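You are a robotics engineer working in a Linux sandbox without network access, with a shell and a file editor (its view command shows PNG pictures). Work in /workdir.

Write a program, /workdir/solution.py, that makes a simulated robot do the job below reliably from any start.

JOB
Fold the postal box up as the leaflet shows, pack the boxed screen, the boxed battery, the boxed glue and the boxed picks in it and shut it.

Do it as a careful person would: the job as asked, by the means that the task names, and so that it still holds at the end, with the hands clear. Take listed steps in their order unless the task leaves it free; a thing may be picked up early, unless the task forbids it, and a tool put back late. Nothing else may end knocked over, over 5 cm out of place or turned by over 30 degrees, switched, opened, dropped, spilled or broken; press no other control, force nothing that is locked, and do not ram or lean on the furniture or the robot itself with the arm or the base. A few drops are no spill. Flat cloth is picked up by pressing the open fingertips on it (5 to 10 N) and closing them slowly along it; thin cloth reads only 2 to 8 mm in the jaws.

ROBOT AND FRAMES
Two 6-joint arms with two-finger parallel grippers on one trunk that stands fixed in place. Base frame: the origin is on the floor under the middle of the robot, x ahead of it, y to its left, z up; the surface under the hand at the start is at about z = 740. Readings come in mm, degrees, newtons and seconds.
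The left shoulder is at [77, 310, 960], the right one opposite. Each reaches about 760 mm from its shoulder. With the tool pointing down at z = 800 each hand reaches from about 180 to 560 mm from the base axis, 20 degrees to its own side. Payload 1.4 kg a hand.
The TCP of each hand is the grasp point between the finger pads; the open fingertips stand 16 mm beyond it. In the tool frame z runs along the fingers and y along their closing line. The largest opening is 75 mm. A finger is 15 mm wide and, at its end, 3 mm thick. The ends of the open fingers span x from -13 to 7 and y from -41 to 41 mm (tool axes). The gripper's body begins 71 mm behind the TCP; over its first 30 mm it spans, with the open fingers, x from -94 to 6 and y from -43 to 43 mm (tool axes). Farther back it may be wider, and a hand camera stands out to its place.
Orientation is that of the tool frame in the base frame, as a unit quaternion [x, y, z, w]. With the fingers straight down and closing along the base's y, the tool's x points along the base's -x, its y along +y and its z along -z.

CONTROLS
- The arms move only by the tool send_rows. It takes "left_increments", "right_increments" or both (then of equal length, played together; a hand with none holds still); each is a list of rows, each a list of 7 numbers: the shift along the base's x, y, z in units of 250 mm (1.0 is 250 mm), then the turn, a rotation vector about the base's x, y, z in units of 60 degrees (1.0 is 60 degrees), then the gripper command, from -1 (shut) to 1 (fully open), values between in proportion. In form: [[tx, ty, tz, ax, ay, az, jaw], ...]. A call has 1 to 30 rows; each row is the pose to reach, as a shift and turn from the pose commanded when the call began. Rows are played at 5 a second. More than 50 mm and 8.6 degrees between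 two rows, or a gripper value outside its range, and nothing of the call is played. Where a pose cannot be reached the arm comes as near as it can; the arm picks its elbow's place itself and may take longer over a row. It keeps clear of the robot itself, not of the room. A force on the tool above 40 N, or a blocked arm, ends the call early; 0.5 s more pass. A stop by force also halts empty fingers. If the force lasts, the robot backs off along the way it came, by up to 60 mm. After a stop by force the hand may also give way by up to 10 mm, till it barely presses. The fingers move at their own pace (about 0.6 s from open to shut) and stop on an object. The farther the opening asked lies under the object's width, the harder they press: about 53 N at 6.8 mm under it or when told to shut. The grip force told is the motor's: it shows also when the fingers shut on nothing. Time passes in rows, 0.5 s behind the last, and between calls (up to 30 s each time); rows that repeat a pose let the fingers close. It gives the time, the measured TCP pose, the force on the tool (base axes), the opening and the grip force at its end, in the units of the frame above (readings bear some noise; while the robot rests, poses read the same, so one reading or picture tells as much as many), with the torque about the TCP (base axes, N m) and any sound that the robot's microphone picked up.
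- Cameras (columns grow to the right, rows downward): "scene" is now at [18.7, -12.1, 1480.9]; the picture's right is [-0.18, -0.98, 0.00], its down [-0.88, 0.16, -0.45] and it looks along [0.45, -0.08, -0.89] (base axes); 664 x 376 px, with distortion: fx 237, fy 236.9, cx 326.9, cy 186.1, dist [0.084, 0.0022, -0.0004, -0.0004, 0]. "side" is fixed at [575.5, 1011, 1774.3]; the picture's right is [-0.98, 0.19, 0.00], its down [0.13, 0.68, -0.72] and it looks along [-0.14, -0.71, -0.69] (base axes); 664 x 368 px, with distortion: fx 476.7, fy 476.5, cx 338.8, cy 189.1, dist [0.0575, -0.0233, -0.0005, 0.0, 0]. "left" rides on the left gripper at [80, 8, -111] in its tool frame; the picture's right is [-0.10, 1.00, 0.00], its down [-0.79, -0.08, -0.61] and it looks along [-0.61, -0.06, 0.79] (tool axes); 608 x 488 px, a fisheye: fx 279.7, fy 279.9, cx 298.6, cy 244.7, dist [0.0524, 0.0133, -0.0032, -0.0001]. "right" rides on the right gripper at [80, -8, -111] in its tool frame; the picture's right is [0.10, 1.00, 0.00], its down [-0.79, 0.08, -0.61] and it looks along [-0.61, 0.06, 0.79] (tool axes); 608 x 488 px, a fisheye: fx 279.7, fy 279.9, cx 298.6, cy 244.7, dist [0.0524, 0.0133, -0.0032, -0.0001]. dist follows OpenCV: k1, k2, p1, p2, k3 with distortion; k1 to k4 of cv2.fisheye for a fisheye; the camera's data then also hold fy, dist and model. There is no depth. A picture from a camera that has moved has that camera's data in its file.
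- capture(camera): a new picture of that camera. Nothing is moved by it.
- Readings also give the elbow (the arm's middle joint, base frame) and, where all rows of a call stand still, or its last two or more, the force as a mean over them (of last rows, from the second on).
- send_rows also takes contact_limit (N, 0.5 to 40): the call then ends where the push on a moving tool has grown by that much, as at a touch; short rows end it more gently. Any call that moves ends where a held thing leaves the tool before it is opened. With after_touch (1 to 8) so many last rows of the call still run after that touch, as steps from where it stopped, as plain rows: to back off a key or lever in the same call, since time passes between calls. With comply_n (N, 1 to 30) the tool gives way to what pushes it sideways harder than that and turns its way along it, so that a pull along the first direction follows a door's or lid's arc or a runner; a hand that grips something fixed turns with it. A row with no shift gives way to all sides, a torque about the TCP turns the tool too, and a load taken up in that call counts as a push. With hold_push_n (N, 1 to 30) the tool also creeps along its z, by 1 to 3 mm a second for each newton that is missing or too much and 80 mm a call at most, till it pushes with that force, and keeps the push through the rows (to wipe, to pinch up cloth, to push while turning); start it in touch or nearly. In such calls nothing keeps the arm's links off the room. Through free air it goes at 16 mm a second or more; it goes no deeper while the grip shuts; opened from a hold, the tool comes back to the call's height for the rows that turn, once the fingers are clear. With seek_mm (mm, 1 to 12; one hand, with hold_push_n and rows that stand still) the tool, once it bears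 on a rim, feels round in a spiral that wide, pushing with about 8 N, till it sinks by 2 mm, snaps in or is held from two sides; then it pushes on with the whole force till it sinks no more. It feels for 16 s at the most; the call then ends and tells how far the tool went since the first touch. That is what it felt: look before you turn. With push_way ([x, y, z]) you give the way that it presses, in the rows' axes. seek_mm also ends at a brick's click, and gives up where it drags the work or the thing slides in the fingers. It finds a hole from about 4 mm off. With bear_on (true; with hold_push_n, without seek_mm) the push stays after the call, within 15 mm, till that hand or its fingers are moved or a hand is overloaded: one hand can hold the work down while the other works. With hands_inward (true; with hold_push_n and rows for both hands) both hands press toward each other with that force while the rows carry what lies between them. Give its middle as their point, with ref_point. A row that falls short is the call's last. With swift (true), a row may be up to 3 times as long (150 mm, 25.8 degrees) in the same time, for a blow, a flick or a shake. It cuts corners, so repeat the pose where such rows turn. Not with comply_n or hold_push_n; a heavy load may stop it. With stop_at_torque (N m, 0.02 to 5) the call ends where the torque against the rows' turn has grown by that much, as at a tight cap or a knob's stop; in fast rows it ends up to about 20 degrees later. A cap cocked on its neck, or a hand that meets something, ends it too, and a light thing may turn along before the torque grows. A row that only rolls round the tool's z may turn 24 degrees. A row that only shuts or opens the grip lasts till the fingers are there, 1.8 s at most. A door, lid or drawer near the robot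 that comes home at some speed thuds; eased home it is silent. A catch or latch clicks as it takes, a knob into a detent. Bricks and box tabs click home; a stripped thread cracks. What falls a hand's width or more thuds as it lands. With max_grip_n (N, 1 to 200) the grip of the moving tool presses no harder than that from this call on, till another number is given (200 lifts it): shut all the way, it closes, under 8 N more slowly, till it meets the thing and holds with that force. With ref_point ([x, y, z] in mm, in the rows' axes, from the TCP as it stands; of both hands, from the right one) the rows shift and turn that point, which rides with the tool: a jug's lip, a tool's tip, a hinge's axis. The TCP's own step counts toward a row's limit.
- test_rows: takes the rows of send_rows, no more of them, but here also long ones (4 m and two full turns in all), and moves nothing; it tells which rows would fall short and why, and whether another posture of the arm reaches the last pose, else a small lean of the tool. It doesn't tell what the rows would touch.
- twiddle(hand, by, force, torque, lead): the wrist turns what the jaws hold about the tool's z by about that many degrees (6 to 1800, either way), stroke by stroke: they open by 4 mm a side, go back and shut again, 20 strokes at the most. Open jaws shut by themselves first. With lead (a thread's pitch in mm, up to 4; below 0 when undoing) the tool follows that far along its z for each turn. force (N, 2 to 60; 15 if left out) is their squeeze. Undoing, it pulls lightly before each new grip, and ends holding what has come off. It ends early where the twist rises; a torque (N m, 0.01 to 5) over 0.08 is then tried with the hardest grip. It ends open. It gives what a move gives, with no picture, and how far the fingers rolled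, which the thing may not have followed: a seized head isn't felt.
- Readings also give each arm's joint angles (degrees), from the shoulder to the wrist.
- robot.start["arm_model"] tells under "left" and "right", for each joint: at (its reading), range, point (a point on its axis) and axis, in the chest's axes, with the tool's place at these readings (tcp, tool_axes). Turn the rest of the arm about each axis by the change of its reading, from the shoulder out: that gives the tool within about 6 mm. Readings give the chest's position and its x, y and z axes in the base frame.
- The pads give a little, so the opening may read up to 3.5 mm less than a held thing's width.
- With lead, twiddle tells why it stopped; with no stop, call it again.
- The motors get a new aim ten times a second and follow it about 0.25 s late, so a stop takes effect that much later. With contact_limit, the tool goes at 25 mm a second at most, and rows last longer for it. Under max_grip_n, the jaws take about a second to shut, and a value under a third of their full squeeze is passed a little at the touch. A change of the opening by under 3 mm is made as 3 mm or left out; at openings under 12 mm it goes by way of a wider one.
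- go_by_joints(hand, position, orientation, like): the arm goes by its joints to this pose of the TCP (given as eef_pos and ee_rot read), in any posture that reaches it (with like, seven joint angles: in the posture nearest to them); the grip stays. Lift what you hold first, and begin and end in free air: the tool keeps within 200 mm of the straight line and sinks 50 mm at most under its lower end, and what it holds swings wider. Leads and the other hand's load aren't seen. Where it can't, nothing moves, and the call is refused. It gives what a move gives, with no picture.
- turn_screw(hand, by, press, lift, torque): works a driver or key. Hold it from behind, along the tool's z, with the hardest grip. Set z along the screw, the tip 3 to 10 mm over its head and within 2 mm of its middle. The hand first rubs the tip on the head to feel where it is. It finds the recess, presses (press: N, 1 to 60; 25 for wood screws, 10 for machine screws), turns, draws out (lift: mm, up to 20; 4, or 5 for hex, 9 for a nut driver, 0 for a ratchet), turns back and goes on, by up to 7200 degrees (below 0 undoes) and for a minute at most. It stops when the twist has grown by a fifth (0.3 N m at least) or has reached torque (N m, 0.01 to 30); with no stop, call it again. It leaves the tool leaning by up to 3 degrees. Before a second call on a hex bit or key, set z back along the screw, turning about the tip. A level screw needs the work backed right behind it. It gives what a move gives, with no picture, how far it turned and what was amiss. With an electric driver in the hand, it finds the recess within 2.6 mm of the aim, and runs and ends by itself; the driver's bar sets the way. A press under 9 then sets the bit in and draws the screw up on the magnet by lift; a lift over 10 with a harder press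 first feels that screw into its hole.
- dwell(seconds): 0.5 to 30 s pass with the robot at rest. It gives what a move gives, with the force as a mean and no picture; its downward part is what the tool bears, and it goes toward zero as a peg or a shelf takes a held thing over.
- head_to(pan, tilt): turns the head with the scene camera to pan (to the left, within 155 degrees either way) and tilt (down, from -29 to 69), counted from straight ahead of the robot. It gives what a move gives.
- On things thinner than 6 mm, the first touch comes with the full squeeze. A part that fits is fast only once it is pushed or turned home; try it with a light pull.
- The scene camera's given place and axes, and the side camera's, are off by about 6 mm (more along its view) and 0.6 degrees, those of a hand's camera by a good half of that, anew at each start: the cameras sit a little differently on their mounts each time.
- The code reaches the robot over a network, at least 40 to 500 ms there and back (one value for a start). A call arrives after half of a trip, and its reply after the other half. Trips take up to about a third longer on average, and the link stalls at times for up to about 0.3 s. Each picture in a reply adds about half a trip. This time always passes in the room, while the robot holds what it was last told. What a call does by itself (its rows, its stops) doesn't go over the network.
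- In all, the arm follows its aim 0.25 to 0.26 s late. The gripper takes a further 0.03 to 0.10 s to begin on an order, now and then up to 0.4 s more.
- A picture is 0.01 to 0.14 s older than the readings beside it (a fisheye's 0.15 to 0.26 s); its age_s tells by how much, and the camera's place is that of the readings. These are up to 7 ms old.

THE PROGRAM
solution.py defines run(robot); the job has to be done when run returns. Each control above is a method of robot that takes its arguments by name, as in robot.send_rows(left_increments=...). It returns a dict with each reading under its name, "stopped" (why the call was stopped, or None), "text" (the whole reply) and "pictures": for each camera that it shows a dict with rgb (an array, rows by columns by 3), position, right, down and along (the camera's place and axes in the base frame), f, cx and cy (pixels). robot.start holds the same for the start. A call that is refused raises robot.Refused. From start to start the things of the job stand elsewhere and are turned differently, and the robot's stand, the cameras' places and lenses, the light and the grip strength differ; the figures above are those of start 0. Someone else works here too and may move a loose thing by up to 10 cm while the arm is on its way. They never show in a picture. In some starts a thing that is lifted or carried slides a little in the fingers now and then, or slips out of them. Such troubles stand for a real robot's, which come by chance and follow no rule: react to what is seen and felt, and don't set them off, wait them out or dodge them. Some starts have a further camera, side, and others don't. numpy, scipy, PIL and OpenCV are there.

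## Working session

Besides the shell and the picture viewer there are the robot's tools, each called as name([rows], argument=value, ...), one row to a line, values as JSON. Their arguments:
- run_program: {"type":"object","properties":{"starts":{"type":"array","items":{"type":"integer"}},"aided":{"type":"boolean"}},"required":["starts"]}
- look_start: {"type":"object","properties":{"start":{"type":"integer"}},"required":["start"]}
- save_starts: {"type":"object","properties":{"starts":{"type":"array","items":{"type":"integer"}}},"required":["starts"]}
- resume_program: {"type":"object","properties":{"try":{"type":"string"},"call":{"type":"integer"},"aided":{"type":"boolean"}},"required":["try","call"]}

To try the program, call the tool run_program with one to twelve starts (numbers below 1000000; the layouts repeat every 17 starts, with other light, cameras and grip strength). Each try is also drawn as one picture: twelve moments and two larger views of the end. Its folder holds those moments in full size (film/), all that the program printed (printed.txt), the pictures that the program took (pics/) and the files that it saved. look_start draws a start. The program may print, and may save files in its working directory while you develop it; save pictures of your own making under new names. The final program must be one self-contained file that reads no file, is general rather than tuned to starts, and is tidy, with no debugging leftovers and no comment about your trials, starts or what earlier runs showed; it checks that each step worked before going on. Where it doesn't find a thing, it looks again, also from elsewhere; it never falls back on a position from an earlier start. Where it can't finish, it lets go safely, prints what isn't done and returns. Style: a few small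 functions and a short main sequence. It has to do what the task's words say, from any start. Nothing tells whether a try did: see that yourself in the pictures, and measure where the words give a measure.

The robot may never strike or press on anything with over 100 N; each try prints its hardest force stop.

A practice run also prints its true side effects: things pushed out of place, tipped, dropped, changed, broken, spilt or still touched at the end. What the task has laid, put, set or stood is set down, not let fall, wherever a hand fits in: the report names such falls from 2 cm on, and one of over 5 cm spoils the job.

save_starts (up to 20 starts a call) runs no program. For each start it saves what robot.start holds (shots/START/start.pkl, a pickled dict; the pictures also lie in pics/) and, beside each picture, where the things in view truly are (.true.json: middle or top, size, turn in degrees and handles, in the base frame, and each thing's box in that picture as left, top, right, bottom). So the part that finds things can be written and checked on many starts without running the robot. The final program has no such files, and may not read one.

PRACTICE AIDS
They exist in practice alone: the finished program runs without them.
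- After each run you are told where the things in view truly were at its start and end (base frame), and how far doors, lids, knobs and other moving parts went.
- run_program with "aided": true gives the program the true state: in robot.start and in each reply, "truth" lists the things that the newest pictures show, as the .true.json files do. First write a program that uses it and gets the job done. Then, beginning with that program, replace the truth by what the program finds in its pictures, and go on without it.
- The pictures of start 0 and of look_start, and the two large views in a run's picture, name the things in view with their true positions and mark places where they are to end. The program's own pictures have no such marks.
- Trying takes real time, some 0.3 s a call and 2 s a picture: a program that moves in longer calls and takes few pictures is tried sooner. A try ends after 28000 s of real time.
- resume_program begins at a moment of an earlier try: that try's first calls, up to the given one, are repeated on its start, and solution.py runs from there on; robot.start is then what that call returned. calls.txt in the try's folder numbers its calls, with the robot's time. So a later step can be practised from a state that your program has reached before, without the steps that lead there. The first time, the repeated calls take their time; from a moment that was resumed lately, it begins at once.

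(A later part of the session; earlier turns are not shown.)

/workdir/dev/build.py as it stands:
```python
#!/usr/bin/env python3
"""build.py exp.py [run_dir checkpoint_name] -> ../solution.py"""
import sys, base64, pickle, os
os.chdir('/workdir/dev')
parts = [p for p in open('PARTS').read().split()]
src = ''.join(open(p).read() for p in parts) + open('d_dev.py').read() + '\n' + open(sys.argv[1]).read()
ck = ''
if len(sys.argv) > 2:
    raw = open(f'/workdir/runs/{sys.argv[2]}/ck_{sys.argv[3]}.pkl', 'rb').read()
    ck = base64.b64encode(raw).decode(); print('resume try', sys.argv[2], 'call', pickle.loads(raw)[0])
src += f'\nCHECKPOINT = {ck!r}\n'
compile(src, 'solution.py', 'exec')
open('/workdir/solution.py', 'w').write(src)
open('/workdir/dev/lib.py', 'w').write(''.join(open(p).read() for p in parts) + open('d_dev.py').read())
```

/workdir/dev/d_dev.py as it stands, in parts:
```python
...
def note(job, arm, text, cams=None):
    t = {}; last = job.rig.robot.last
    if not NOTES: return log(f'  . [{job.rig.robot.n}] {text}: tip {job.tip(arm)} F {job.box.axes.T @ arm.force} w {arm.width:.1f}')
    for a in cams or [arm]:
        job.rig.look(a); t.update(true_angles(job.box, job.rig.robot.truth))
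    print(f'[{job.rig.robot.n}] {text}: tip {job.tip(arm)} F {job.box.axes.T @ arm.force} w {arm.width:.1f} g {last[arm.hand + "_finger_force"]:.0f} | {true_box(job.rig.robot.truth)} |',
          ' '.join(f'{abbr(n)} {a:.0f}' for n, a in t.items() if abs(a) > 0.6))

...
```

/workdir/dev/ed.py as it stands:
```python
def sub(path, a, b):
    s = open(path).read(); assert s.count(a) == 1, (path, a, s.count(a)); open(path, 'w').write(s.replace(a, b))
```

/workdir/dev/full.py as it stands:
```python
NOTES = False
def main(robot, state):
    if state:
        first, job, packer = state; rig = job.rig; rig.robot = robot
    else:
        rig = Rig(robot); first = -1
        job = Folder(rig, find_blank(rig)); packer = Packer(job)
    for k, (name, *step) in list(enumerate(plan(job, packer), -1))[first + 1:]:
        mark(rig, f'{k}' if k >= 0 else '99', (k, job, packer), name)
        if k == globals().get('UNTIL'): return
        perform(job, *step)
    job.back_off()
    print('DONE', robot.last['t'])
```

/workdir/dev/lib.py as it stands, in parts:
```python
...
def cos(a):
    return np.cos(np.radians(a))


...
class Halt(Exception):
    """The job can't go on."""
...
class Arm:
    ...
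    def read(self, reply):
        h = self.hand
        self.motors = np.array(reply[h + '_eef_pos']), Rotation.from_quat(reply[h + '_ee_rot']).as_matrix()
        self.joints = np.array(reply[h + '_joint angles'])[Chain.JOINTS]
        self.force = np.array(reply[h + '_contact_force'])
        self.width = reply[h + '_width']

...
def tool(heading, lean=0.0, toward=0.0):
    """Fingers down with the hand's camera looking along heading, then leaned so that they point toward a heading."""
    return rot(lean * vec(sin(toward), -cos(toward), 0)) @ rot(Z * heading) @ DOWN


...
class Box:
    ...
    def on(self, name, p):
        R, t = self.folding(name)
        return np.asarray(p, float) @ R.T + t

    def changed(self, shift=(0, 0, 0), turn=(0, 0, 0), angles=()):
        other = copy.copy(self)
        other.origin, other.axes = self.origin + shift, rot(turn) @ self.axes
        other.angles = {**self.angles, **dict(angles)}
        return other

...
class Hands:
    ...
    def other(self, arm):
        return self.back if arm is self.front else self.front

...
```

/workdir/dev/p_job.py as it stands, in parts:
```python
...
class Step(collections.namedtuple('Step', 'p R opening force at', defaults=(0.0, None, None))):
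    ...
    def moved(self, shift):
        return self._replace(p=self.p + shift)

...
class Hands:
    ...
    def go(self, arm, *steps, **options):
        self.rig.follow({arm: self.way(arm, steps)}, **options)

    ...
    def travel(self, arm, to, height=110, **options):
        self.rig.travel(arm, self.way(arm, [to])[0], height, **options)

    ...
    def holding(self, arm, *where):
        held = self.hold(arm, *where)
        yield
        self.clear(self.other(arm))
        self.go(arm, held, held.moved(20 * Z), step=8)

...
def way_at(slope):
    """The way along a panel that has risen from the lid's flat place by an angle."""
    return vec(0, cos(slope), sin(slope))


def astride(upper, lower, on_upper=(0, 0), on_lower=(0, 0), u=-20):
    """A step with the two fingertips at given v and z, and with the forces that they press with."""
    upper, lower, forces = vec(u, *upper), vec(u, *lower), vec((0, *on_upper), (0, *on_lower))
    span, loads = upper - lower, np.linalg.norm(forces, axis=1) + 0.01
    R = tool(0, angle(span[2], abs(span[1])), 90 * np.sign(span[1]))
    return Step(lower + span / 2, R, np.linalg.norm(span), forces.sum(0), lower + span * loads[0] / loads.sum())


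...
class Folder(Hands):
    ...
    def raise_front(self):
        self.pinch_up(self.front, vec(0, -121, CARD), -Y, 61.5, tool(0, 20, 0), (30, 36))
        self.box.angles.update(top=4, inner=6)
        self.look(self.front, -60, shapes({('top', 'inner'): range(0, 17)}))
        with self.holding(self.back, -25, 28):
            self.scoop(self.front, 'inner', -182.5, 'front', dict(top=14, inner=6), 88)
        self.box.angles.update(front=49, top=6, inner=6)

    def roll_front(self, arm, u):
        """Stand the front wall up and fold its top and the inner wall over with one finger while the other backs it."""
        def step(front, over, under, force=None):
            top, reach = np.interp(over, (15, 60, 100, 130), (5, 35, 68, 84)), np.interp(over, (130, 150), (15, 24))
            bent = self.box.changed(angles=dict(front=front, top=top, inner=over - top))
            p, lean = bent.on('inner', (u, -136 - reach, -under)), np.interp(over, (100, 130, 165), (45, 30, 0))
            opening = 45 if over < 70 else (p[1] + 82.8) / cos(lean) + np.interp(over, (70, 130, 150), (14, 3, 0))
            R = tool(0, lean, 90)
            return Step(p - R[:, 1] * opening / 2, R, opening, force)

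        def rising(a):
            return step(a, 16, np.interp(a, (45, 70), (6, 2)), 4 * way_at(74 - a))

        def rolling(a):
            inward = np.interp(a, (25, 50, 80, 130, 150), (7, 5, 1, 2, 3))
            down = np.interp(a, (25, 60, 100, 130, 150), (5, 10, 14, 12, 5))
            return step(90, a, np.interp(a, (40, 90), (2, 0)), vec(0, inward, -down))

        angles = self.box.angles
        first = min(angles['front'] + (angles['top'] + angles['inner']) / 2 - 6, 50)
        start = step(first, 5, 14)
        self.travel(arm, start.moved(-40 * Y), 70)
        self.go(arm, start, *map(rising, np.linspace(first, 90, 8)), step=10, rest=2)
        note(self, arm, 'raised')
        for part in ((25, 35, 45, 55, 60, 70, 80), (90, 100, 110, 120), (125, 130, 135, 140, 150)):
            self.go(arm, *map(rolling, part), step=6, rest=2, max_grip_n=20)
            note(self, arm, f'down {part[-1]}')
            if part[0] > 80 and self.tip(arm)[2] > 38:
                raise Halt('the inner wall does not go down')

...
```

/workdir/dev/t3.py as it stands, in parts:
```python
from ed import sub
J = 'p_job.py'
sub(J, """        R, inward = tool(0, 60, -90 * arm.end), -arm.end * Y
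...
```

```bash
cd /workdir/dev && cat p_box.py | head -120; grep -a -h "stopped" ../runs/0{79,82,84,86,94}_start*/log.txt | sed -E 's/\[[0-9]+\]//; s/row [0-9]+//; s/at [0-9]+ N.*//' | cut -c1-110 | sort | uniq -c
```

```text
# ---------------------------------------------------------------- the box

def panels():
    """Each flat panel's parent, its outward way, its crease's distance from the floor's middle and its outline."""
    whole = lambda half: [(-u, v) for u, v in half[::-1]] + half
    found = {'floor': (None, None, 0, whole([(101.3, -81.3), (101.3, 81.3)])),
             'front': ('floor', -Y, 81.3, whole([(101, -81.3), (101, -129)])),
             'top': ('front', -Y, 129, whole([(99.2, -129), (99, -136)])),
             'inner': ('top', -Y, 136, whole([(99, -136), (96, -182.5)])),
             'back': ('floor', Y, 81.3, whole([(101, 81.3), (101, 130)])),
             'lid': ('back', Y, 130, whole([(97, 130), (97, 283)])),
             'flap': ('lid', Y, 283, whole([(93.6, 283), (81.3, 324)]))}
    side = [(101.3, -79), (150, -79), (150, 78), (101.3, 78)]
    front_ear = [(103, -79), (103, -138), (138, -138), (147.7, -119), (148.2, -79)]
    back_ear = [(103, 78), (103, 134), (138.4, 134), (148.2, 115.5), (148.2, 78)]
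    wing = [(97, 135.5), (110, 140), (120.7, 150.2), (130, 164.5), (138.1, 182), (138.1, 262), (97, 277.5)]
    for s, name in ((-1, 'near '), (1, 'far ')):
        found[name + 'side'] = 'floor', s * X, 101.3, np.multiply(side, (s, 1))
        found[name + 'front ear'] = name + 'side', -Y, 79, np.multiply(front_ear, (s, 1))
        found[name + 'back ear'] = name + 'side', Y, 78, np.multiply(back_ear, (s, 1))
        found[name + 'wing'] = 'lid', s * X, 97, np.multiply(wing, (s, 1))
    return found


def borders(shape):
    """Starts, ends and outward normals of a convex outline's sides."""
    a = np.c_[shape, np.full(len(shape), CARD / 2)]
    b = np.roll(a, -1, 0)
    n = np.cross(b - a, Z) / np.linalg.norm(b - a, axis=1)[:, None]
    return a, b, n * np.sign(((a - a.mean(0)) * n).sum(1))[:, None]


def rim(name, step=5.0):
    """Points along a flat panel's outline, their outward normals, and whether they lie on a cut edge."""
    points, normals = [], []
    for a, b, n in zip(*BORDERS[name]):
        length = np.linalg.norm(b - a)
        for d in np.arange(3, length - 2.9, step):
            points.append(a + (b - a) * d / length)
            normals.append(n)
    points, normals = np.array(points), np.array(normals)
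    joined = [other for other in PANELS if PANELS[other][0] == name or other == PANELS[name][0]]
    return points, normals, ~np.any([covers(other, points + normals) for other in joined], 0)


def covers(name, points):
    a, _, n = BORDERS[name]
    return (points @ n.T <= (a * n).sum(1)).all(1)


PANELS = panels()
BORDERS = {name: borders(PANELS[name][3]) for name in PANELS}
RIMS = {name: rim(name) for name in PANELS}


class Box:
    """Where the box lies and how it is folded. Its frame has u away from the robot, v toward the lid and z up."""

    def __init__(self, spot):
        self.side = 1 if abs(spot[2]) > 90 else -1
        self.origin = vec(spot[0], spot[1], TABLE)
        self.axes = rot(Z * (spot[2] + 90 * (1 + self.side))) * [1, -self.side, 1]
        self.angles, self.locked = dict.fromkeys(PANELS, 0.0), ()

    def at(self, p):
        return self.origin + np.asarray(p, float) @ self.axes.T

    def pose(self, p, R):
        """A hand's pose in the box's frame as one in the base frame."""
        return self.at(p), self.axes @ R * [1, -self.side, 1]

    def local(self, p):
        return (p - self.origin) @ self.axes

    @property
    def turn(self):
        return angle(self.axes[1, 0], self.axes[0, 0])

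    @property
    def spot(self):
        return vec(*self.origin[:2], self.turn + 90 * (1 + self.side))

    @property
    def lid_slope(self):
        return self.angles['back'] + self.angles['lid']

    def folding(self, name):
        """Turn and shift that take a panel from the flat blank to its place in the box's frame."""
        parent, out, distance, _ = PANELS[name]
        if not parent:
            return np.eye(3), np.zeros(3)
        R, t = self.folding(parent)
        Q, crease = rot(np.cross(out, Z) * self.angles[name]), out * distance + Z * CARD / 2
        return R @ Q, t + R @ (crease - Q @ crease)

    def on(self, name, p):
        R, t = self.folding(name)
        return np.asarray(p, float) @ R.T + t

    def changed(self, shift=(0, 0, 0), turn=(0, 0, 0), angles=()):
        other = copy.copy(self)
        other.origin, other.axes = self.origin + shift, rot(turn) @ self.axes
        other.angles = {**self.angles, **dict(angles)}
        return other

    def nearest_card(self, eye, points):
        """How far short of each point the line of sight meets card; very negative if it never does."""
        depth = np.full(len(points), -1e6)
        for name in PANELS:
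            R, t = self.folding(name)
            e, p = (eye - t) @ R, (points - t) @ R
            s = (CARD / 2 - e[2]) / (p[:, 2] - e[2] + 1e-9)
            hit = covers(name, e + s[:, None] * (p - e)) & (s > 0)
            depth[hit] = np.maximum(depth, (1 - s) * np.linalg.norm(p - e, axis=1))[hit]
        return depth

    def edges(self, eye, names=PANELS):
        """Where a bright face is seen to end: per panel, the flat points, the ways across and the ways along."""
      6     raise (Slipped if 'left the tool' in stopped else Halt)(stopped)
      4     stopped: stopped in  (left hand): the force on the tool passed its limit 
     23     stopped: stopped in  (left hand): the held thing left the tool; the commanded pose is now the measured one
      5     stopped: stopped in  (right hand): the force
      2     stopped: stopped in  (right hand): the force on the tool passed its limit 
     26     stopped: stopped in  (right hand): the held thing left the tool; the commanded pose is now the measured on
      2 <run_path>.Slipped: stopped in  (left hand): the held thing left the tool; the commanded pose is now the measu
      4 <run_path>.Slipped: stopped in  (right hand): the held thing left the tool; the commanded pose is now the meas
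      4 HALT stopped in  (left hand): the force on the tool passed its limit 
      2 HALT stopped in  (right hand): the force on the tool passed its limit 
      1 slipped stopped in  (right hand): the held thing left the tool; the commanded pose is now the measured one
```

```bash
cd /workdir/dev && grep -a -B3 "HALT stopped" ../runs/0{79,82,84,86,94}_start*/log.txt | grep -v 094_start86 | cut -c1-250; cat ed.py
```

```text
../runs/079_start51/log.txt-[189] == 5 lock the front wall
../runs/079_start51/log.txt-[191] look l [394.9  36. ] 1.0 q0.82 | 397,36,742 -179 t0 | front 33/41 top 14/3 inner 14/18
../runs/079_start51/log.txt-   [196] stopped: stopped in row 5 (left hand): the force on the tool passed its limit at 40 N (the readings are from after the stop); the commanded pose is now the measured one
../runs/079_start51/log.txt:HALT stopped in row 5 (left hand): the force on the tool passed its limit at 40 N (the readings are from after the stop); the commanded pose is now the measured one ['lock_front:1195', 'roll_front:1117', 'go:895', 'follow:
--
../runs/084_start77/log.txt-[64] close picks miss 0.6 [ 341.  -419.   740.   180.9] | [343.0, -416.0, 748.0] 1.0 t0
../runs/084_start77/log.txt-centre from [465.3  16.   -1.4] off [-77.3 -44.    1.4] shifts [-76.1 -44.1 -83.8 -44. ]
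../runs/084_start77/log.txt-   [69] stopped: stopped in row 15 (left hand): the force on the tool passed its limit at 40 N (the readings are from after the stop); the commanded pose is now the measured one
../runs/084_start77/log.txt:HALT stopped in row 15 (left hand): the force on the tool passed its limit at 40 N (the readings are from after the stop); the commanded pose is now the measured one ['<lambda>:1652', 'centre:1586', 'slide:1386', 'follow:2
--
../runs/086_start90/log.txt-[334] look r [413.7  33.8] -0.3 q0.93 | 412,40,742 -179 t0 | NW 0/0
../runs/086_start90/log.txt-  . [336] landed: tip [-122.5  237.8    0.2] F [ 3.5  0.9 25.9] w 58.2
../runs/086_start90/log.txt-   [337] stopped: stopped in row 1 (right hand): the force on the tool passed its limit at 40 N (the readings are from after the stop); the commanded pose is now the measured one
../runs/086_start90/log.txt:HALT stopped in row 1 (right hand): the force on the tool passed its limit at 40 N (the readings are from after the stop); the commanded pose is now the measured one ['fold:1102', 'pinch_up:1054', 'go:904', 'follow:289']
--
--
--
def sub(path, a, b):
    s = open(path).read(); assert s.count(a) == 1, (path, a, s.count(a)); open(path, 'w').write(s.replace(a, b))
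```

```bash
cd /workdir/dev && cat > /tmp/p.py <<'E'
from ed import sub
sub('d_dev.py', """F {job.box.axes.T @ arm.force} w {arm.width:.1f}')""", """F {job.box.axes.T @ arm.force} w {arm.width:.1f} other {job.box.axes.T @ job.other(arm).force}')""")
E
cp /tmp/p.py p.py.tmp; python3 - <<'E'
s=open('/workdir/dev/d_dev.py').read()
a="""F {job.box.axes.T @ arm.force} w {arm.width:.1f}')"""
assert s.count(a)==1
s=s.replace(a,"""F {job.box.axes.T @ arm.force} w {arm.width:.1f} other {job.box.axes.T @ job.other(arm).force}')""")
open('/workdir/dev/d_dev.py','w').write(s)
E
rm p.py.tmp; (cat full.py; echo "UNTIL = 6") > e50.py; python3 build.py e50.py 094_start86 5
```

```text
resume try 094_start86 call 223
```

resume_program(try="094_start86", call=223, aided=true)

```text
start 86: the program ran to its end; ended at 741 s after 26 calls; force stops 0; side effects: none; picture: runs/095_start86/film.png
truly, at the start (base frame, mm): postal box middle [433.0, 34.0, 741.0], turned 155.0 degrees; boxed screen middle [429.0, 342.0, 749.0], turned -173.0 degrees; postal box inside top [433.0, 32.0, 743.0], turned 155.0 degrees; boxed battery middle [588.0, 369.0, 749.0], turned -173.0 degrees; boxed glue middle [526.0, -457.0, 750.0], turned 7.0 degrees; boxed picks middle [300.0, -359.0, 748.0], turned -13.0 degrees; postal box right side middle [319.0, 87.0, 741.0], turned to 0.0 degrees (shut 90.0, open 0.0); postal box right front ear middle [365.0, 184.0, 741.0], turned to -0.0 degrees (shut 90.0, open 0.0); postal box right lid wing middle [240.0, -107.0, 741.0], turned to 0.0 degrees (shut 90.0, open 0.0); postal box right back ear middle [275.0, -9.0, 741.0], turned to 0.0 degrees (shut 90.0, open 0.0); postal box lid middle [346.0, -153.0, 741.0], turned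 to 0.0 degrees (shut 90.0, open 0.0); postal box front wall middle [478.0, 130.0, 741.0], turned to -0.0 degrees (shut 90.0, open 0.0); postal box wall top middle [490.0, 155.0, 741.0], turned to -0.0 degrees (shut 90.0, open 0.0); postal box back wall middle [389.0, -62.0, 741.0], turned to -0.0 degrees (shut 90.0, open 0.0); postal box inner wall middle [501.0, 179.0, 741.0], turned to 0.0 degrees (shut 90.0, open 0.0); postal box lid flap middle [306.0, -240.0, 741.0], turned to 0.0 degrees (shut 90.0, open 0.0)
truly, at the end (base frame, mm): postal box middle [385.0, 29.0, 742.0], turned 180.0 degrees; boxed screen middle [365.0, 357.0, 749.0], turned -91.0 degrees; postal box inside top [385.0, 28.0, 743.0], turned 180.0 degrees; boxed battery middle [588.0, 369.0, 749.0], turned -173.0 degrees; boxed glue middle [526.0, -457.0, 750.0], turned 7.0 degrees; boxed picks middle [325.0, -439.0, 748.0], turned 89.0 degrees; postal box wall top middle [385.0, 108.0, 789.0], turned to 94.6 degrees (shut 90.0, open 0.0); postal box lid flap middle [384.0, -273.0, 742.0], turned to 0.0 degrees (shut 90.0, open 0.0); postal box inner wall middle [385.0, 104.0, 765.0], turned to 84.5 degrees (shut 90.0, open 0.0); postal box front wall middle [385.0, 111.0, 766.0], turned to 89.4 degrees (shut 90.0, open 0.0); postal box right front ear middle [313.0, 108.0, 766.0], turned to 89.6 degrees (shut 90.0, open 0.0); postal box lid middle [384.0, -177.0, 741.0], turned to 0.0 degrees (shut 90.0, open 0.0); postal box left front ear middle [457.0, 108.0, 765.0], turned to 89.6 degrees (shut 90.0, open 0.0); postal box right side middle [283.0, 30.0, 766.0], turned to 90.0 degrees (shut 90.0, open 0.0); postal box right lid wing middle [269.0, -180.0, 742.0], turned to 0.1 degrees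 (shut 90.0, open 0.0); postal box left side middle [486.0, 29.0, 766.0], turned to 90.8 degrees (shut 90.0, open 0.0)
truly, parts that move: postal box right side turns from 90 (shut) to 0 (open) degrees: 0 at the start, 0 to 161.8 on the way, 90 at the end; postal box right front ear turns from 90 (shut) to 0 (open) degrees: -0 at the start, -78.9 to 162.2 on the way, 89.6 at the end; postal box right lid wing turns from 90 (shut) to 0 (open) degrees: 0 at the start, 0 to 0.1 on the way, 0.1 at the end; postal box right back ear turns from 90 (shut) to 0 (open) degrees: 0 at the start, -78.9 to 161.9 on the way, 86.4 at the end; postal box lid turns from 90 (shut) to 0 (open) degrees: 0 at the start, 0 to 0 on the way, 0 at the end; postal box front wall turns from 90 (shut) to 0 (open) degrees: -0 at the start, -0.1 to 90.5 on the way, 89.4 at the end; postal box wall top turns from 90 (shut) to 0 (open) degrees: -0 at the start, -0 to 97.4 on the way, 94.6 at the end; postal box back wall turns from 90 (shut) to 0 (open) degrees: -0 at the start, -0.7 to 0.4 on the way, -0 at the end
```

```bash
cd /workdir/dev && cat ../runs/095_start86/log.txt | cut -c1-220; sed -n 222,240p ../runs/094_start86/calls.txt; sed -n 1,60p ../runs/095_start86/calls.txt | tail -30
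```

```text
[223] == 5 lock the front wall
[225] look l [386.   32.3] 0.0 q0.80 | 384,30,742 180 t0 | front 43/40 top 7/6 inner 7/16 FFE 94/86
  . [230] raised: tip [-15.9 -89.8  59.8] F [ 2.1 -0.9 -1.2] w 45.5 other [ 0.9  4.2 29. ]
  . [231] down 80: tip [-15.5 -76.1  40.8] F [0.5 1.2 8.2] w 42.3 other [ 0.2  4.9 28.9]
  . [232] down 120: tip [-15.3 -75.4  27.1] F [-1.3  0.7  4.1] w 34.2 other [-0.1  4.3 29.9]
   [233] stopped: stopped in row 7 (left hand): the held thing left the tool; the commanded pose is now the measured one
  . [234] down 150: tip [-16.3 -72.5  26.1] F [-1.2 -3.7  5.9] w 21.8 other [-4.4  3.8 36.4]
  . [236] squeezed 30: tip [-16.2 -75.7  12. ] F [ 0.1 -6.1 -3.4] w 12.2 other [-3.2  3.  36.2]
   [237] heard click, click
  . [238] pushed: tip [-16.6 -80.    7.4] F [ 2.  -1.4 18.7] w 9.0 other [-2.3  3.2 34.3]
  . [239] opened: tip [-15.5 -77.   68.6] F [ 0.6  0.6 -1. ] w 29.9 other [-2.6  2.8 37.1]
  . [241] ridge: tip [-15.3 -75.2  45.9] F [ 0.7 -0.3 24.4] w 0.0 other [-2.2  2.5 34.2]
[249] look l [386.6  31.9] 0.3 q0.97 | 385,29,742 180 t0 | front 87/89 top 94/95 inner 85/84
[249] == 6 raise the back wall
222 668.3 s send_rows
223 668.7 s capture
224 672.3 s send_rows
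225 672.7 s capture
226 677.7 s send_rows
227 681.0 s send_rows
228 684.3 s send_rows
229 687.2 s send_rows
230 691.3 s send_rows
231 694.4 s send_rows
232 696.5 s send_rows
233 699.1 s send_rows
234 702.4 s send_rows
235 704.8 s send_rows
236 706.5 s send_rows
237 709.4 s send_rows
238 712.1 s send_rows
239 713.2 s go_by_joints
240 717.1 s send_rows
31 63.3 s send_rows
32 63.7 s capture
33 66.2 s send_rows
34 66.5 s capture
35 71.0 s send_rows
36 71.4 s capture
37 76.7 s send_rows
38 77.1 s capture
39 88.3 s send_rows
40 88.7 s capture
41 91.8 s send_rows
42 92.2 s capture
43 97.1 s send_rows
44 97.4 s capture
45 104.1 s send_rows
46 105.7 s send_rows
47 109.8 s send_rows
48 114.2 s send_rows
49 115.2 s send_rows
50 117.5 s send_rows
51 120.4 s send_rows
52 120.8 s capture
53 124.3 s send_rows
54 129.0 s send_rows
55 129.4 s capture
56 131.1 s send_rows
57 132.8 s send_rows
58 136.5 s send_rows
59 140.2 s send_rows
60 141.3 s send_rows
```

```bash
cd /workdir/dev && cat > p1.py <<'E'
from ed import sub
sub('p_job.py', '''        """Stand the front wall up and fold its top and the inner wall over with one finger while the other backs it."""
        def step(front, over, under, force=None):
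''', '''        """Stand the front wall up and fold its top and the inner wall over with one finger while the other backs it.

        Where those two are creased already they yield to the finger, so the other one pushes the wall up itself.
        """
        def step(front, over, under, force=None):
''')
sub('p_job.py', '''            opening = 45 if over < 70 else (p[1] + 82.8) / cos(lean) + np.interp(over, (70, 130, 150), (14, 3, 0))
            R = tool(0, lean, 90)
''', '''            slack = 0 if creased else np.interp(over, (70, 130, 150), (14, 3, 0))
            R, opening = tool(0, lean, 90), 45 if over < 70 else (p[1] + 82.8) / cos(lean) + slack
''')
sub('p_job.py', '''        def rolling(a):
''', '''        def backing(a):
            lower = self.box.changed(angles={'front': a}).on('front', (u, -116, 0))[1:]
            return astride(lower + (25, 50), lower, (0, 0), 4 * way_at(90 - a)[1:], u)

        def rolling(a):
''')
sub('p_job.py', '''        angles = self.box.angles
        first = min(angles['front'] + (angles['top'] + angles['inner']) / 2 - 6, 50)
        start = step(first, 5, 14)
        self.travel(arm, start.moved(-40 * Y), 70)
        self.go(arm, start, *map(rising, np.linspace(first, 90, 8)), step=10, rest=2)
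        note(self, arm, 'raised')
        for part in ((25, 35, 45, 55, 60, 70, 80), (90, 100, 110, 120), (125, 130, 135, 140, 150)):
''', '''        bend = self.box.angles['top'] + self.box.angles['inner']
        creased, first = bend > 55, min(self.box.angles['front'] + bend / 2 - 6, 50)
        start = backing(30) if creased else step(first, 5, 14)
        self.travel(arm, start.moved(-40 * Y), 70)
        self.go(arm, start, *map(backing if creased else rising, np.linspace(first, 90, 8)), step=10, rest=2)
        note(self, arm, 'raised')
        for part in ((25, 35, 45, 55, 60, 70, 80), (90, 100, 110, 120), (125, 130, 135, 140, 150))[creased:]:
''')
sub('p_job.py', '''        with self.holding(self.back, -25, 28):
            self.roll_front''', '''        with self.holding(self.back, -25, 28, 35, 20):
            self.roll_front''')
E
./py p1.py; sed -i "s/creased, first = bend > 55,/creased, first = bool(bend > 55),/" p_job.py
cat > e51.py <<'E'
exec(open('/dev/null').read()) if False else None
E
(cat full.py; cat <<'E'
UNTIL = 6
NOTES = True
ABORT = ['down 150']
_note = note
def note(job, arm, text, cams=None):
    _note(job, arm, text, cams)
    if ABORT and text == ABORT[0]:
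        ABORT.pop(0); raise Halt('test abort')
E
) > e51.py; python3 build.py e51.py 094_start86 5
```

```text
resume try 094_start86 call 223
```

resume_program(try="094_start86", call=223, aided=true)

```text
start 86: the program ran to its end; ended at 860 s after 76 calls; force stops 0; side effects: none; picture: runs/096_start86/film.png
truly, at the start (base frame, mm): postal box middle [433.0, 34.0, 741.0], turned 155.0 degrees; boxed screen middle [429.0, 342.0, 749.0], turned -173.0 degrees; postal box inside top [433.0, 32.0, 743.0], turned 155.0 degrees; boxed battery middle [588.0, 369.0, 749.0], turned -173.0 degrees; boxed glue middle [526.0, -457.0, 750.0], turned 7.0 degrees; boxed picks middle [300.0, -359.0, 748.0], turned -13.0 degrees; postal box right side middle [319.0, 87.0, 741.0], turned to 0.0 degrees (shut 90.0, open 0.0); postal box right front ear middle [365.0, 184.0, 741.0], turned to -0.0 degrees (shut 90.0, open 0.0); postal box right lid wing middle [240.0, -107.0, 741.0], turned to 0.0 degrees (shut 90.0, open 0.0); postal box right back ear middle [275.0, -9.0, 741.0], turned to 0.0 degrees (shut 90.0, open 0.0); postal box lid middle [346.0, -153.0, 741.0], turned to 0.0 degrees (shut 90.0, open 0.0); postal box front wall middle [478.0, 130.0, 741.0], turned to -0.0 degrees (shut 90.0, open 0.0); postal box wall top middle [490.0, 155.0, 741.0], turned to -0.0 degrees (shut 90.0, open 0.0); postal box back wall middle [389.0, -62.0, 741.0], turned to -0.0 degrees (shut 90.0, open 0.0); postal box inner wall middle [501.0, 179.0, 741.0], turned to 0.0 degrees (shut 90.0, open 0.0); postal box lid flap middle [306.0, -240.0, 741.0], turned to 0.0 degrees (shut 90.0, open 0.0)
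truly, at the end (base frame, mm): postal box middle [387.0, 28.0, 742.0], turned 179.0 degrees; boxed screen middle [365.0, 357.0, 749.0], turned -91.0 degrees; postal box inside top [387.0, 26.0, 743.0], turned 179.0 degrees; boxed battery middle [588.0, 369.0, 749.0], turned -173.0 degrees; boxed glue middle [526.0, -457.0, 750.0], turned 7.0 degrees; boxed picks middle [325.0, -439.0, 748.0], turned 89.0 degrees; postal box wall top middle [388.0, 107.0, 789.0], turned to 94.8 degrees (shut 90.0, open 0.0); postal box lid flap middle [384.0, -274.0, 742.0], turned to 0.0 degrees (shut 90.0, open 0.0); postal box inner wall middle [388.0, 103.0, 765.0], turned to 84.3 degrees (shut 90.0, open 0.0); postal box front wall middle [388.0, 110.0, 766.0], turned to 89.5 degrees (shut 90.0, open 0.0); postal box lid middle [385.0, -178.0, 741.0], turned to 0.0 degrees (shut 90.0, open 0.0); postal box right front ear middle [316.0, 107.0, 765.0], turned to 89.6 degrees (shut 90.0, open 0.0); postal box left front ear middle [459.0, 106.0, 765.0], turned to 89.6 degrees (shut 90.0, open 0.0); postal box right side middle [286.0, 29.0, 766.0], turned to 90.8 degrees (shut 90.0, open 0.0); postal box left side middle [488.0, 27.0, 766.0], turned to 91.6 degrees (shut 90.0, open 0.0); postal box left lid wing middle [500.0, -182.0, 742.0], turned to 0.0 degrees (shut 90.0, open 0.0)
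truly, parts that move: postal box right side turns from 90 (shut) to 0 (open) degrees: 0 at the start, 0 to 92 on the way, 90.8 at the end; postal box right front ear turns from 90 (shut) to 0 (open) degrees: -0 at the start, -0 to 96.9 on the way, 89.6 at the end; postal box right lid wing turns from 90 (shut) to 0 (open) degrees: 0 at the start, 0 to 0.1 on the way, 0.1 at the end; postal box right back ear turns from 90 (shut) to 0 (open) degrees: 0 at the start, 0 to 86.4 on the way, 86.3 at the end; postal box lid turns from 90 (shut) to 0 (open) degrees: 0 at the start, 0 to 0 on the way, 0 at the end; postal box front wall turns from 90 (shut) to 0 (open) degrees: -0 at the start, -0 to 90.5 on the way, 89.5 at the end; postal box wall top turns from 90 (shut) to 0 (open) degrees: -0 at the start, -0 to 97.4 on the way, 94.8 at the end; postal box back wall turns from 90 (shut) to 0 (open) degrees: -0 at the start, -0.1 to 0.4 on the way, -0 at the end
```

```bash
cd /workdir/dev && cat ../runs/096_start86/log.txt | cut -c1-220
```

```text
[223] == 5 lock the front wall
[225] look l [385.9  32.2] 0.0 q0.80 | 384,30,742 180 t0 | front 42/40 top 7/6 inner 7/16
[231] raised: tip [-15.5 -90.   59.4] F [ 1.7 -1.1 -0.1] w 45.5 g 0 | 384,31,741 180 t0 | top 8 inner 18 front 90 NBE 86 NFE 90 NS 89 FFE 90 FBE 86 FS 89
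[233] down 80: tip [-15.2 -76.4  40.2] F [0.3 0.8 7.5] w 42.3 g 3 | 384,31,741 180 t0 | top 49 front 90 inner 36 NFE 90 NBE 86 NS 89 FFE 90 FBE 86 FS 89
[235] down 120: tip [-14.7 -76.1  26.4] F [1.1 1.4 5.3] w 34.2 g 1 | 384,31,741 180 t0 | top 96 front 88 inner 34 NFE 90 NBE 86 FFE 90 NS 90 FBE 86 FS 90
   [236] stopped: stopped in row 8 (left hand): the held thing left the tool; the commanded pose is now the measured one
[238] down 150: tip [-16.3 -72.7  26.2] F [ 1.4 -4.   8.1] w 21.8 g 6 | 384,31,741 180 t0 | top 97 front 89 inner 52 NFE 90 NBE 86 NS 90 FFE 90 FBE 86 FS 90
HALT test abort ['lock_front:1264', 'roll_front:1228', 'note:1902']
[247] look S [383.6  24.3] 0.1 q0.50 | 380,20,742 -180 t0 | front 42/50 top 7/56 inner 7/28
[249] look l [381.1  21.8] 0.5 q0.88 | 380,20,742 -180 t0 | front 48/50 top 43/56 inner 44/28
centre from [381.1  21.8 180.5] off [ 6.9  6.2 -0.5] shifts [7.4 6.2 4.5 6.2]
[254] slide left way [11.6 10.2] lag [ 1.3 -3.2  1.3] F [-6.5 -3.3 19.2] right way [ 7.1 10.2] lag [ 0.9  4.  -0.5] F [-2.9 -7.3 14.5]
[255] slide left way [11.6 10.2] lag [ 1.2 -2.9  1. ] F [-4.3 -1.6 17.3] right way [ 7.1 10.2] lag [ 1.   3.6 -0.6] F [-1.8 -9.5 16.6]
[256] slide left way [11.6 10.2] lag [ 1.1 -2.7  1. ] F [-6.8 -0.2 16.5] right way [ 7.1 10.2] lag [ 0.9  3.5 -0.6] F [-1.8 -9.1 16.1]
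[260] look l [387.5  28.9] 0.0 q0.70 | 387,27,742 179 t0 | front 48/34 top 43/55 inner 43/28
[262] look l [390.   29.8] -0.1 q0.96 | 387,27,742 179 t0 | front 34/34 top 41/55 inner 41/28
[268] raised: tip [-15.6 -68.9  63.5] F [-0.6 -4.6  0.4] w 56.3 g 1 | 387,27,741 179 t0 | top 56 inner 28 front 90 NBE 86 NFE 90 NS 89 FFE 90 FBE 86 FS 90
[270] down 120: tip [-17.  -74.8  34.3] F [ 0.6 -6.2 17.1] w 33.1 g 16 | 387,27,741 179 t0 | top 68 inner 52 front 77 NFE 97 NBE 86 NS 92 FFE 97 FBE 86 FS 92
[272] down 150: tip [-16.8 -69.5  31.7] F [ 3.2 -5.3 16.3] w 26.7 g 14 | 387,27,741 179 t0 | top 52 inner 86 front 89 NFE 97 NBE 86 NS 92 FFE 97 FBE 86 FS 92
[275] squeezed 30: tip [-15.1 -76.   11.1] F [ 2.4 -2.5 -8.3] w 8.7 g 33 | 387,27,741 179 t0 | front 90 inner 110 top 70 NFE 90 NBE 86 FFE 90 NS 91 FBE 86 FS 92
[278] pushed: tip [-15.5 -78.9   7.3] F [ 1.3 -1.4 17. ] w 8.7 g 34 | 387,27,741 179 t0 | front 90 inner 106 top 74 NFE 90 NBE 86 FFE 90 NS 91 FBE 86 FS 92
[280] squeezed 42: tip [-15.2 -76.1  10. ] F [ 3.1 -3.7 -7.5] w 8.7 g 39 | 387,27,741 179 t0 | front 90 inner 106 top 74 NFE 90 NBE 86 FFE 90 NS 91 FBE 86 FS 92
[283] pushed: tip [-15.8 -79.2   6. ] F [-0.9 -1.2 21.1] w 8.7 g 39 | 387,27,741 179 t0 | front 90 inner 104 top 77 NFE 90 NBE 86 FFE 90 NS 91 FBE 86 FS 92
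[285] squeezed 50: tip [-14.7 -76.2  10.6] F [-3.  -5.5 -8.1] w 8.7 g 39 | 387,27,742 179 t0 | front 90 inner 104 top 77 NFE 90 NBE 86 FFE 90 NS 91 FBE 86 FS 92
   [286] heard click, click
[288] pushed: tip [-17.9 -80.4   3.3] F [ 2.5 -0.5 27.6] w 8.7 g 27 | 387,27,741 179 t0 | front 90 inner 100 top 80 NFE 90 NBE 86 FFE 90 NS 91 FBE 86 FS 92
[290] opened: tip [-15.5 -77.6  68.1] F [ 0.4  0.3 -1.8] w 29.9 g 0 | 387,27,741 179 t0 | top 80 inner 99 front 90 NBE 86 NFE 90 NS 91 FFE 90 FBE 86 FS 92
[293] ridge: tip [-16.2 -77.   45.6] F [ 1.4 -0.4 28.1] w 0.0 g 36 | 387,27,741 179 t0 | top 95 inner 84 front 90 NBE 86 NFE 90 NS 91 FFE 90 FBE 86 FS 92
[299] look l [388.1  30.3] -0.1 q0.98 | 387,28,742 179 t0 | front 87/90 top 94/95 inner 85/84
[299] == 6 raise the back wall
```

```bash
cd /workdir/dev && cat > p1.py <<'E'
from ed import sub
sub('p_job.py', '''            inward = np.interp(a, (25, 50, 80, 130, 150), (7, 5, 1, 2, 3))
''', '''            inward = 7 if creased else np.interp(a, (25, 50, 80, 130, 150), (7, 5, 1, 2, 3))
''')
E
./py p1.py; sed -i "s/^ABORT = .*/ABORT = ['down 80', 'down 150']/" e51.py; python3 build.py e51.py 094_start86 5
```

```text
resume try 094_start86 call 223
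```

resume_program(try="094_start86", call=223, aided=true)

```text
start 86: the program ran to its end; ended at 1044 s after 148 calls; force stops 3, the hardest at 46 N; side effects: none; picture: runs/097_start86/film.png
truly, at the start (base frame, mm): postal box middle [433.0, 34.0, 741.0], turned 155.0 degrees; boxed screen middle [429.0, 342.0, 749.0], turned -173.0 degrees; postal box inside top [433.0, 32.0, 743.0], turned 155.0 degrees; boxed battery middle [588.0, 369.0, 749.0], turned -173.0 degrees; boxed glue middle [526.0, -457.0, 750.0], turned 7.0 degrees; boxed picks middle [300.0, -359.0, 748.0], turned -13.0 degrees; postal box right side middle [319.0, 87.0, 741.0], turned to 0.0 degrees (shut 90.0, open 0.0); postal box right front ear middle [365.0, 184.0, 741.0], turned to -0.0 degrees (shut 90.0, open 0.0); postal box right lid wing middle [240.0, -107.0, 741.0], turned to 0.0 degrees (shut 90.0, open 0.0); postal box right back ear middle [275.0, -9.0, 741.0], turned to 0.0 degrees (shut 90.0, open 0.0); postal box lid middle [346.0, -153.0, 741.0], turned to 0.0 degrees (shut 90.0, open 0.0); postal box front wall middle [478.0, 130.0, 741.0], turned to -0.0 degrees (shut 90.0, open 0.0); postal box wall top middle [490.0, 155.0, 741.0], turned to -0.0 degrees (shut 90.0, open 0.0); postal box back wall middle [389.0, -62.0, 741.0], turned to -0.0 degrees (shut 90.0, open 0.0); postal box inner wall middle [501.0, 179.0, 741.0], turned to 0.0 degrees (shut 90.0, open 0.0); postal box lid flap middle [306.0, -240.0, 741.0], turned to 0.0 degrees (shut 90.0, open 0.0)
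truly, at the end (base frame, mm): postal box middle [385.0, 26.0, 742.0], turned -178.0 degrees; boxed screen middle [365.0, 357.0, 749.0], turned -91.0 degrees; postal box inside top [385.0, 24.0, 743.0], turned -178.0 degrees; boxed battery middle [588.0, 369.0, 749.0], turned -173.0 degrees; boxed glue middle [526.0, -457.0, 750.0], turned 7.0 degrees; boxed picks middle [325.0, -439.0, 748.0], turned 89.0 degrees; postal box wall top middle [383.0, 104.0, 790.0], turned to 79.4 degrees (shut 90.0, open 0.0); postal box lid flap middle [394.0, -276.0, 742.0], turned to 0.2 degrees (shut 90.0, open 0.0); postal box inner wall middle [383.0, 101.0, 767.0], turned to 99.6 degrees (shut 90.0, open 0.0); postal box front wall middle [383.0, 108.0, 766.0], turned to 89.5 degrees (shut 90.0, open 0.0); postal box right front ear middle [311.0, 102.0, 766.0], turned to 89.6 degrees (shut 90.0, open 0.0); postal box lid middle [392.0, -180.0, 742.0], turned to -0.0 degrees (shut 90.0, open 0.0); postal box left front ear middle [455.0, 107.0, 766.0], turned to 89.6 degrees (shut 90.0, open 0.0); postal box right side middle [284.0, 23.0, 766.0], turned to 90.0 degrees (shut 90.0, open 0.0); postal box left side middle [487.0, 29.0, 766.0], turned to 90.0 degrees (shut 90.0, open 0.0); postal box right lid wing middle [276.0, -187.0, 742.0], turned to 0.1 degrees (shut 90.0, open 0.0)
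truly, parts that move: postal box right side turns from 90 (shut) to 0 (open) degrees: 0 at the start, 0 to 90 on the way, 90 at the end; postal box right front ear turns from 90 (shut) to 0 (open) degrees: -0 at the start, -0 to 96.8 on the way, 89.6 at the end; postal box right lid wing turns from 90 (shut) to 0 (open) degrees: 0 at the start, 0 to 0.1 on the way, 0.1 at the end; postal box right back ear turns from 90 (shut) to 0 (open) degrees: 0 at the start, 0 to 86.4 on the way, 85.9 at the end; postal box lid turns from 90 (shut) to 0 (open) degrees: 0 at the start, -0.1 to 0 on the way, -0 at the end; postal box front wall turns from 90 (shut) to 0 (open) degrees: -0 at the start, -0 to 90.8 on the way, 89.5 at the end; postal box wall top turns from 90 (shut) to 0 (open) degrees: -0 at the start, -10.8 to 98.2 on the way, 79.4 at the end; postal box back wall turns from 90 (shut) to 0 (open) degrees: -0 at the start, -0.1 to -0 on the way, 0 at the end
```

```bash
cd /workdir/dev && cat ../runs/097_start86/log.txt | cut -c1-200
```

```text
[223] == 5 lock the front wall
[225] look l [385.8  32.2] 0.1 q0.80 | 384,30,742 180 t0 | front 42/40 top 7/6 inner 7/16
[231] raised: tip [-16.  -89.9  59.5] F [ 0.9 -1.8  0.1] w 45.2 g 0 | 384,31,741 180 t0 | top 8 inner 18 front 90 NBE 86 NFE 90 NS 89 FFE 90 FBE 86 FS 89
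[233] down 80: tip [-15.7 -76.4  39. ] F [ 1.3 -0.1  7.7] w 42.3 g 3 | 384,31,741 180 t0 | top 54 front 90 inner 36 NFE 90 NBE 86 NS 89 FFE 90 FBE 86 FS 89
HALT test abort ['lock_front:1264', 'roll_front:1228', 'note:1902']
[240] look S [384.2  21.3] 0.2 q0.54 | 382,17,742 180 t0 | front 42/50 top 7/26 inner 7/17
[242] look l [384.9  18.4] 0.1 q0.95 | 382,17,742 180 t0 | front 35/50 top 33/26 inner 32/17
[248] raised: tip [-15.6 -69.9  59.7] F [ 1.  -7.4 -0.5] w 56.3 g 1 | 382,17,741 180 t0 | top 26 inner 17 front 90 NBE 86 NFE 90 NS 89 FFE 90 FBE 86 FS 88
   [249] stopped: stopped in row 12 (left hand): the held thing left the tool; the commanded pose is now the measured one
[251] down 120: tip [-15.2 -72.4  29.3] F [ 1.7 -3.8  8.9] w 26.4 g 6 | 382,17,741 180 t0 | top 98 front 90 inner 37 NFE 90 NBE 86 NS 90 FFE 90 FBE 86 FS 90
[253] down 150: tip [-15.  -70.1  25.1] F [-0.3 -9.1  2. ] w 23.5 g 8 | 382,17,741 180 t0 | top 98 front 90 inner 50 NFE 90 NBE 86 NS 90 FFE 90 FBE 86 FS 90
HALT test abort ['lock_front:1264', 'roll_front:1228', 'note:1902']
   [254] stopped: stopped in row 9 (right hand): the force on the tool passed its limit at 40 N (the readings are from after the stop); the commanded pose is now the measured one
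[262] look S [382.3  12.3] 0.3 q0.50 | 382,8,742 179 t0 | top 33/57 inner 32/24
[264] look l [384.1  10.6] -0.1 q0.92 | 382,8,742 179 t0 | front 51/52 top 42/57 inner 42/24
centre from [384.1  10.6 179.9] off [ 3.9 17.4  0.1] shifts [ 3.8 17.4  4.5 17.4]
[269] slide left way [ 5.1 23. ] lag [0.1 0.  1.3] F [-1.4 -5.2 18. ] right way [ 6. 23.] lag [ 2.   5.8 -0.1] F [ -1.4 -11.5  23.4]
[270] slide left way [ 5.1 23. ] lag [ 0.  -0.5  1.2] F [-1.  -5.1 16.9] right way [ 6. 23.] lag [ 1.8  5.3 -0.1] F [ -1.3 -12.2  24.5]
[271] slide left way [ 5.1 23. ] lag [-0.2 -1.   1.1] F [-1.3 -2.7 17.1] right way [ 6. 23.] lag [ 1.7  4.3 -0.6] F [ -2.2 -13.6  19.9]
[275] look l [386.4  26. ] -0.5 q0.84 | 386,25,742 179 t0 | front 57/33 top 38/57 inner 35/24
[277] look l [387.2  25.6] -0.8 q0.94 | 386,25,742 179 t0 | front 33/33 top 41/57 inner 40/24
[283] raised: tip [-18.1 -69.6  71. ] F [ -0.2 -13.1   8.6] w 57.7 g 9 | 386,25,741 179 t0 | inner 18 top 4 front 91 NBE 86 NFE 97 NS 89 FFE 97 FBE 86 FS 90
   [284] stopped: stopped in row 9 (left hand): the force on the tool passed its limit at 46 N (the readings are from after the stop); the commanded pose is now the measured one
HALT stopped in row 9 (left hand): the force on the tool passed its limit at 46 N (the readings are from after the stop); the commanded pose is now the measured one ['lock_front:1264', 'roll_front:122
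[293] look S [387.4  -8.6] 5.8 q0.51 | 386,-12,741 -175 t0 | top 41/21 inner 40/23
[295] look l [387.8 -10.1] 5.8 q0.92 | 386,-12,741 -175 t0 | front 30/50 top 35/21 inner 35/23
centre from [387.8 -10.1 185.8] off [ 0.2 38.1 -5.8] shifts [  4.8  38.3 -26.4  36.8]
[300] slide left way [ 5.3 48.9] lag [ 3.1 -1.4  0.8] F [-0.6 -3.1 14.6] right way [-30.9  49.3] lag [-5.4  7.   1.1] F [  6.4 -11.8  27.3]
[301] slide left way [ 5.3 48.9] lag [ 2.1 -3.4  0.7] F [ 1.1 -3.1 15.6] right way [-30.9  49.3] lag [-3.8  4.5  0.8] F [  6.  -13.   24.8]
[302] slide left way [ 5.3 48.9] lag [ 2.1 -3.5  0.8] F [-1.7 -1.9 15.7] right way [-30.9  49.3] lag [-3.3  4.2  1. ] F [  6.7 -12.9  25.4]
[306] look l [383.3  26.5] 2.6 q0.86 | 382,24,742 -178 t0 | 
[308] look l [382.1  25.6] 2.6 q0.85 | 382,24,742 -178 t0 | front 27/30 top 28/32 inner 28/24
[314] raised: tip [-18.8 -70.4  68. ] F [  0.4 -13.2   7.5] w 56.5 g 8 | 382,25,741 -178 t0 | inner 13 top -11 front 91 NBE 86 NFE 92 NS 88 FFE 92 FBE 86 FS 89
   [315] stopped: stopped in row 8 (left hand): the force on the tool passed its limit at 42 N (the readings are from after the stop); the commanded pose is now the measured one
HALT stopped in row 8 (left hand): the force on the tool passed its limit at 42 N (the readings are from after the stop); the commanded pose is now the measured one ['lock_front:1264', 'roll_front:122
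[324] look S [389.8 -15.1] 7.3 q0.57 | 386,-19,741 -173 t0 | top 28/8
[326] look l [385.9 -18.5] 7.9 q0.84 | 386,-19,741 -173 t0 | front 27/48 top 29/8 inner 29/23
centre from [385.9 -18.5 187.9] off [ 2.1 46.5 -7.9] shifts [  8.3  46.9 -34.5  43.9]
[331] slide left way [ 9.2 58.8] lag [ 2.1 -0.1  0.5] F [-0.2 -3.8 12.9] right way [-39.9  59.1] lag [-5.7  5.8  1. ] F [  7.8 -12.9  26.5]
[332] slide left way [ 9.2 58.8] lag [ 1.9 -1.8  1. ] F [-1.8 -3.6 14.5] right way [-39.9  59.1] lag [-4.6  4.4  0.2] F [  8.3 -10.9  24.8]
[333] slide left way [ 9.2 58.8] lag [ 1.9 -2.   1. ] F [-0.1 -1.3 17. ] right way [-39.9  59.1] lag [-3.2  3.6  1.5] F [  6.8 -12.7  24.4]
[337] look l [384.7  26.5] 2.5 q0.82 | 385,25,742 -178 t0 | front 24/44 top 27/8
[339] look l [385.4  25.8] 2.3 q0.83 | 385,25,742 -178 t0 | front 42/44 top 14/8 inner 14/22
[345] raised: tip [-16.8 -91.   58.5] F [-0.1 -1.1  0. ] w 44.7 g 0 | 385,25,741 -178 t0 | top 23 inner 24 front 82 NBE 86 NFE 89 NS 88 FFE 89 FBE 86 FS 89
[347] down 80: tip [-16.7 -82.7  32.7] F [-0.7  0.6  6.3] w 42.6 g 2 | 385,25,741 -178 t0 | top 74 front 79 inner 41 NFE 89 NBE 86 NS 89 FFE 89 FBE 86 FS 89
[349] down 120: tip [-15.8 -75.8  26.3] F [0.7 0.9 3.4] w 31.9 g 2 | 385,25,741 -178 t0 | top 87 front 87 inner 46 NFE 89 NBE 86 NS 90 FFE 89 FBE 86 FS 90
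   [350] stopped: stopped in row 7 (left hand): the held thing left the tool; the commanded pose is now the measured one
[352] down 150: tip [-16.9 -74.1  24.8] F [-2.5 -2.8  2.1] w 21.2 g 5 | 385,25,741 -178 t0 | top 97 front 88 inner 56 NFE 90 NBE 86 NS 90 FFE 90 FBE 86 FS 90
[355] squeezed 30: tip [-16.5 -78.3  13.2] F [ 3.5 -4.4 -3.6] w 9.0 g 31 | 385,25,741 -178 t0 | inner 110 front 90 top 70 NFE 90 NBE 86 NS 90 FFE 90 FBE 86 FS 90
   [356] heard click, click
[358] pushed: tip [-16.8 -81.2   7.5] F [ 0.7  0.1 16.7] w 9.0 g 15 | 385,26,741 -178 t0 | front 90 inner 101 top 80 NFE 90 NBE 86 NS 90 FFE 90 FBE 86 FS 90
[360] opened: tip [-14.7 -76.2  67.4] F [-1.1 -0.1  0.3] w 30.2 g 0 | 385,26,741 -178 t0 | top 79 inner 100 front 90 NBE 86 NFE 90 NS 90 FFE 90 FBE 86 FS 90
[363] ridge: tip [ -9.  -74.6  33.9] F [0.2 2.  3.6] w 0.0 g 41 | 385,26,741 -178 t0 | top 79 inner 100 front 90 NBE 86 NFE 90 NS 90 FFE 90 FBE 86 FS 90
[371] look l [386.9  28.6] 2.2 q0.95 | 385,26,742 -178 t0 | front 87/90 top 94/79 inner 85/100
[371] == 6 raise the back wall
```

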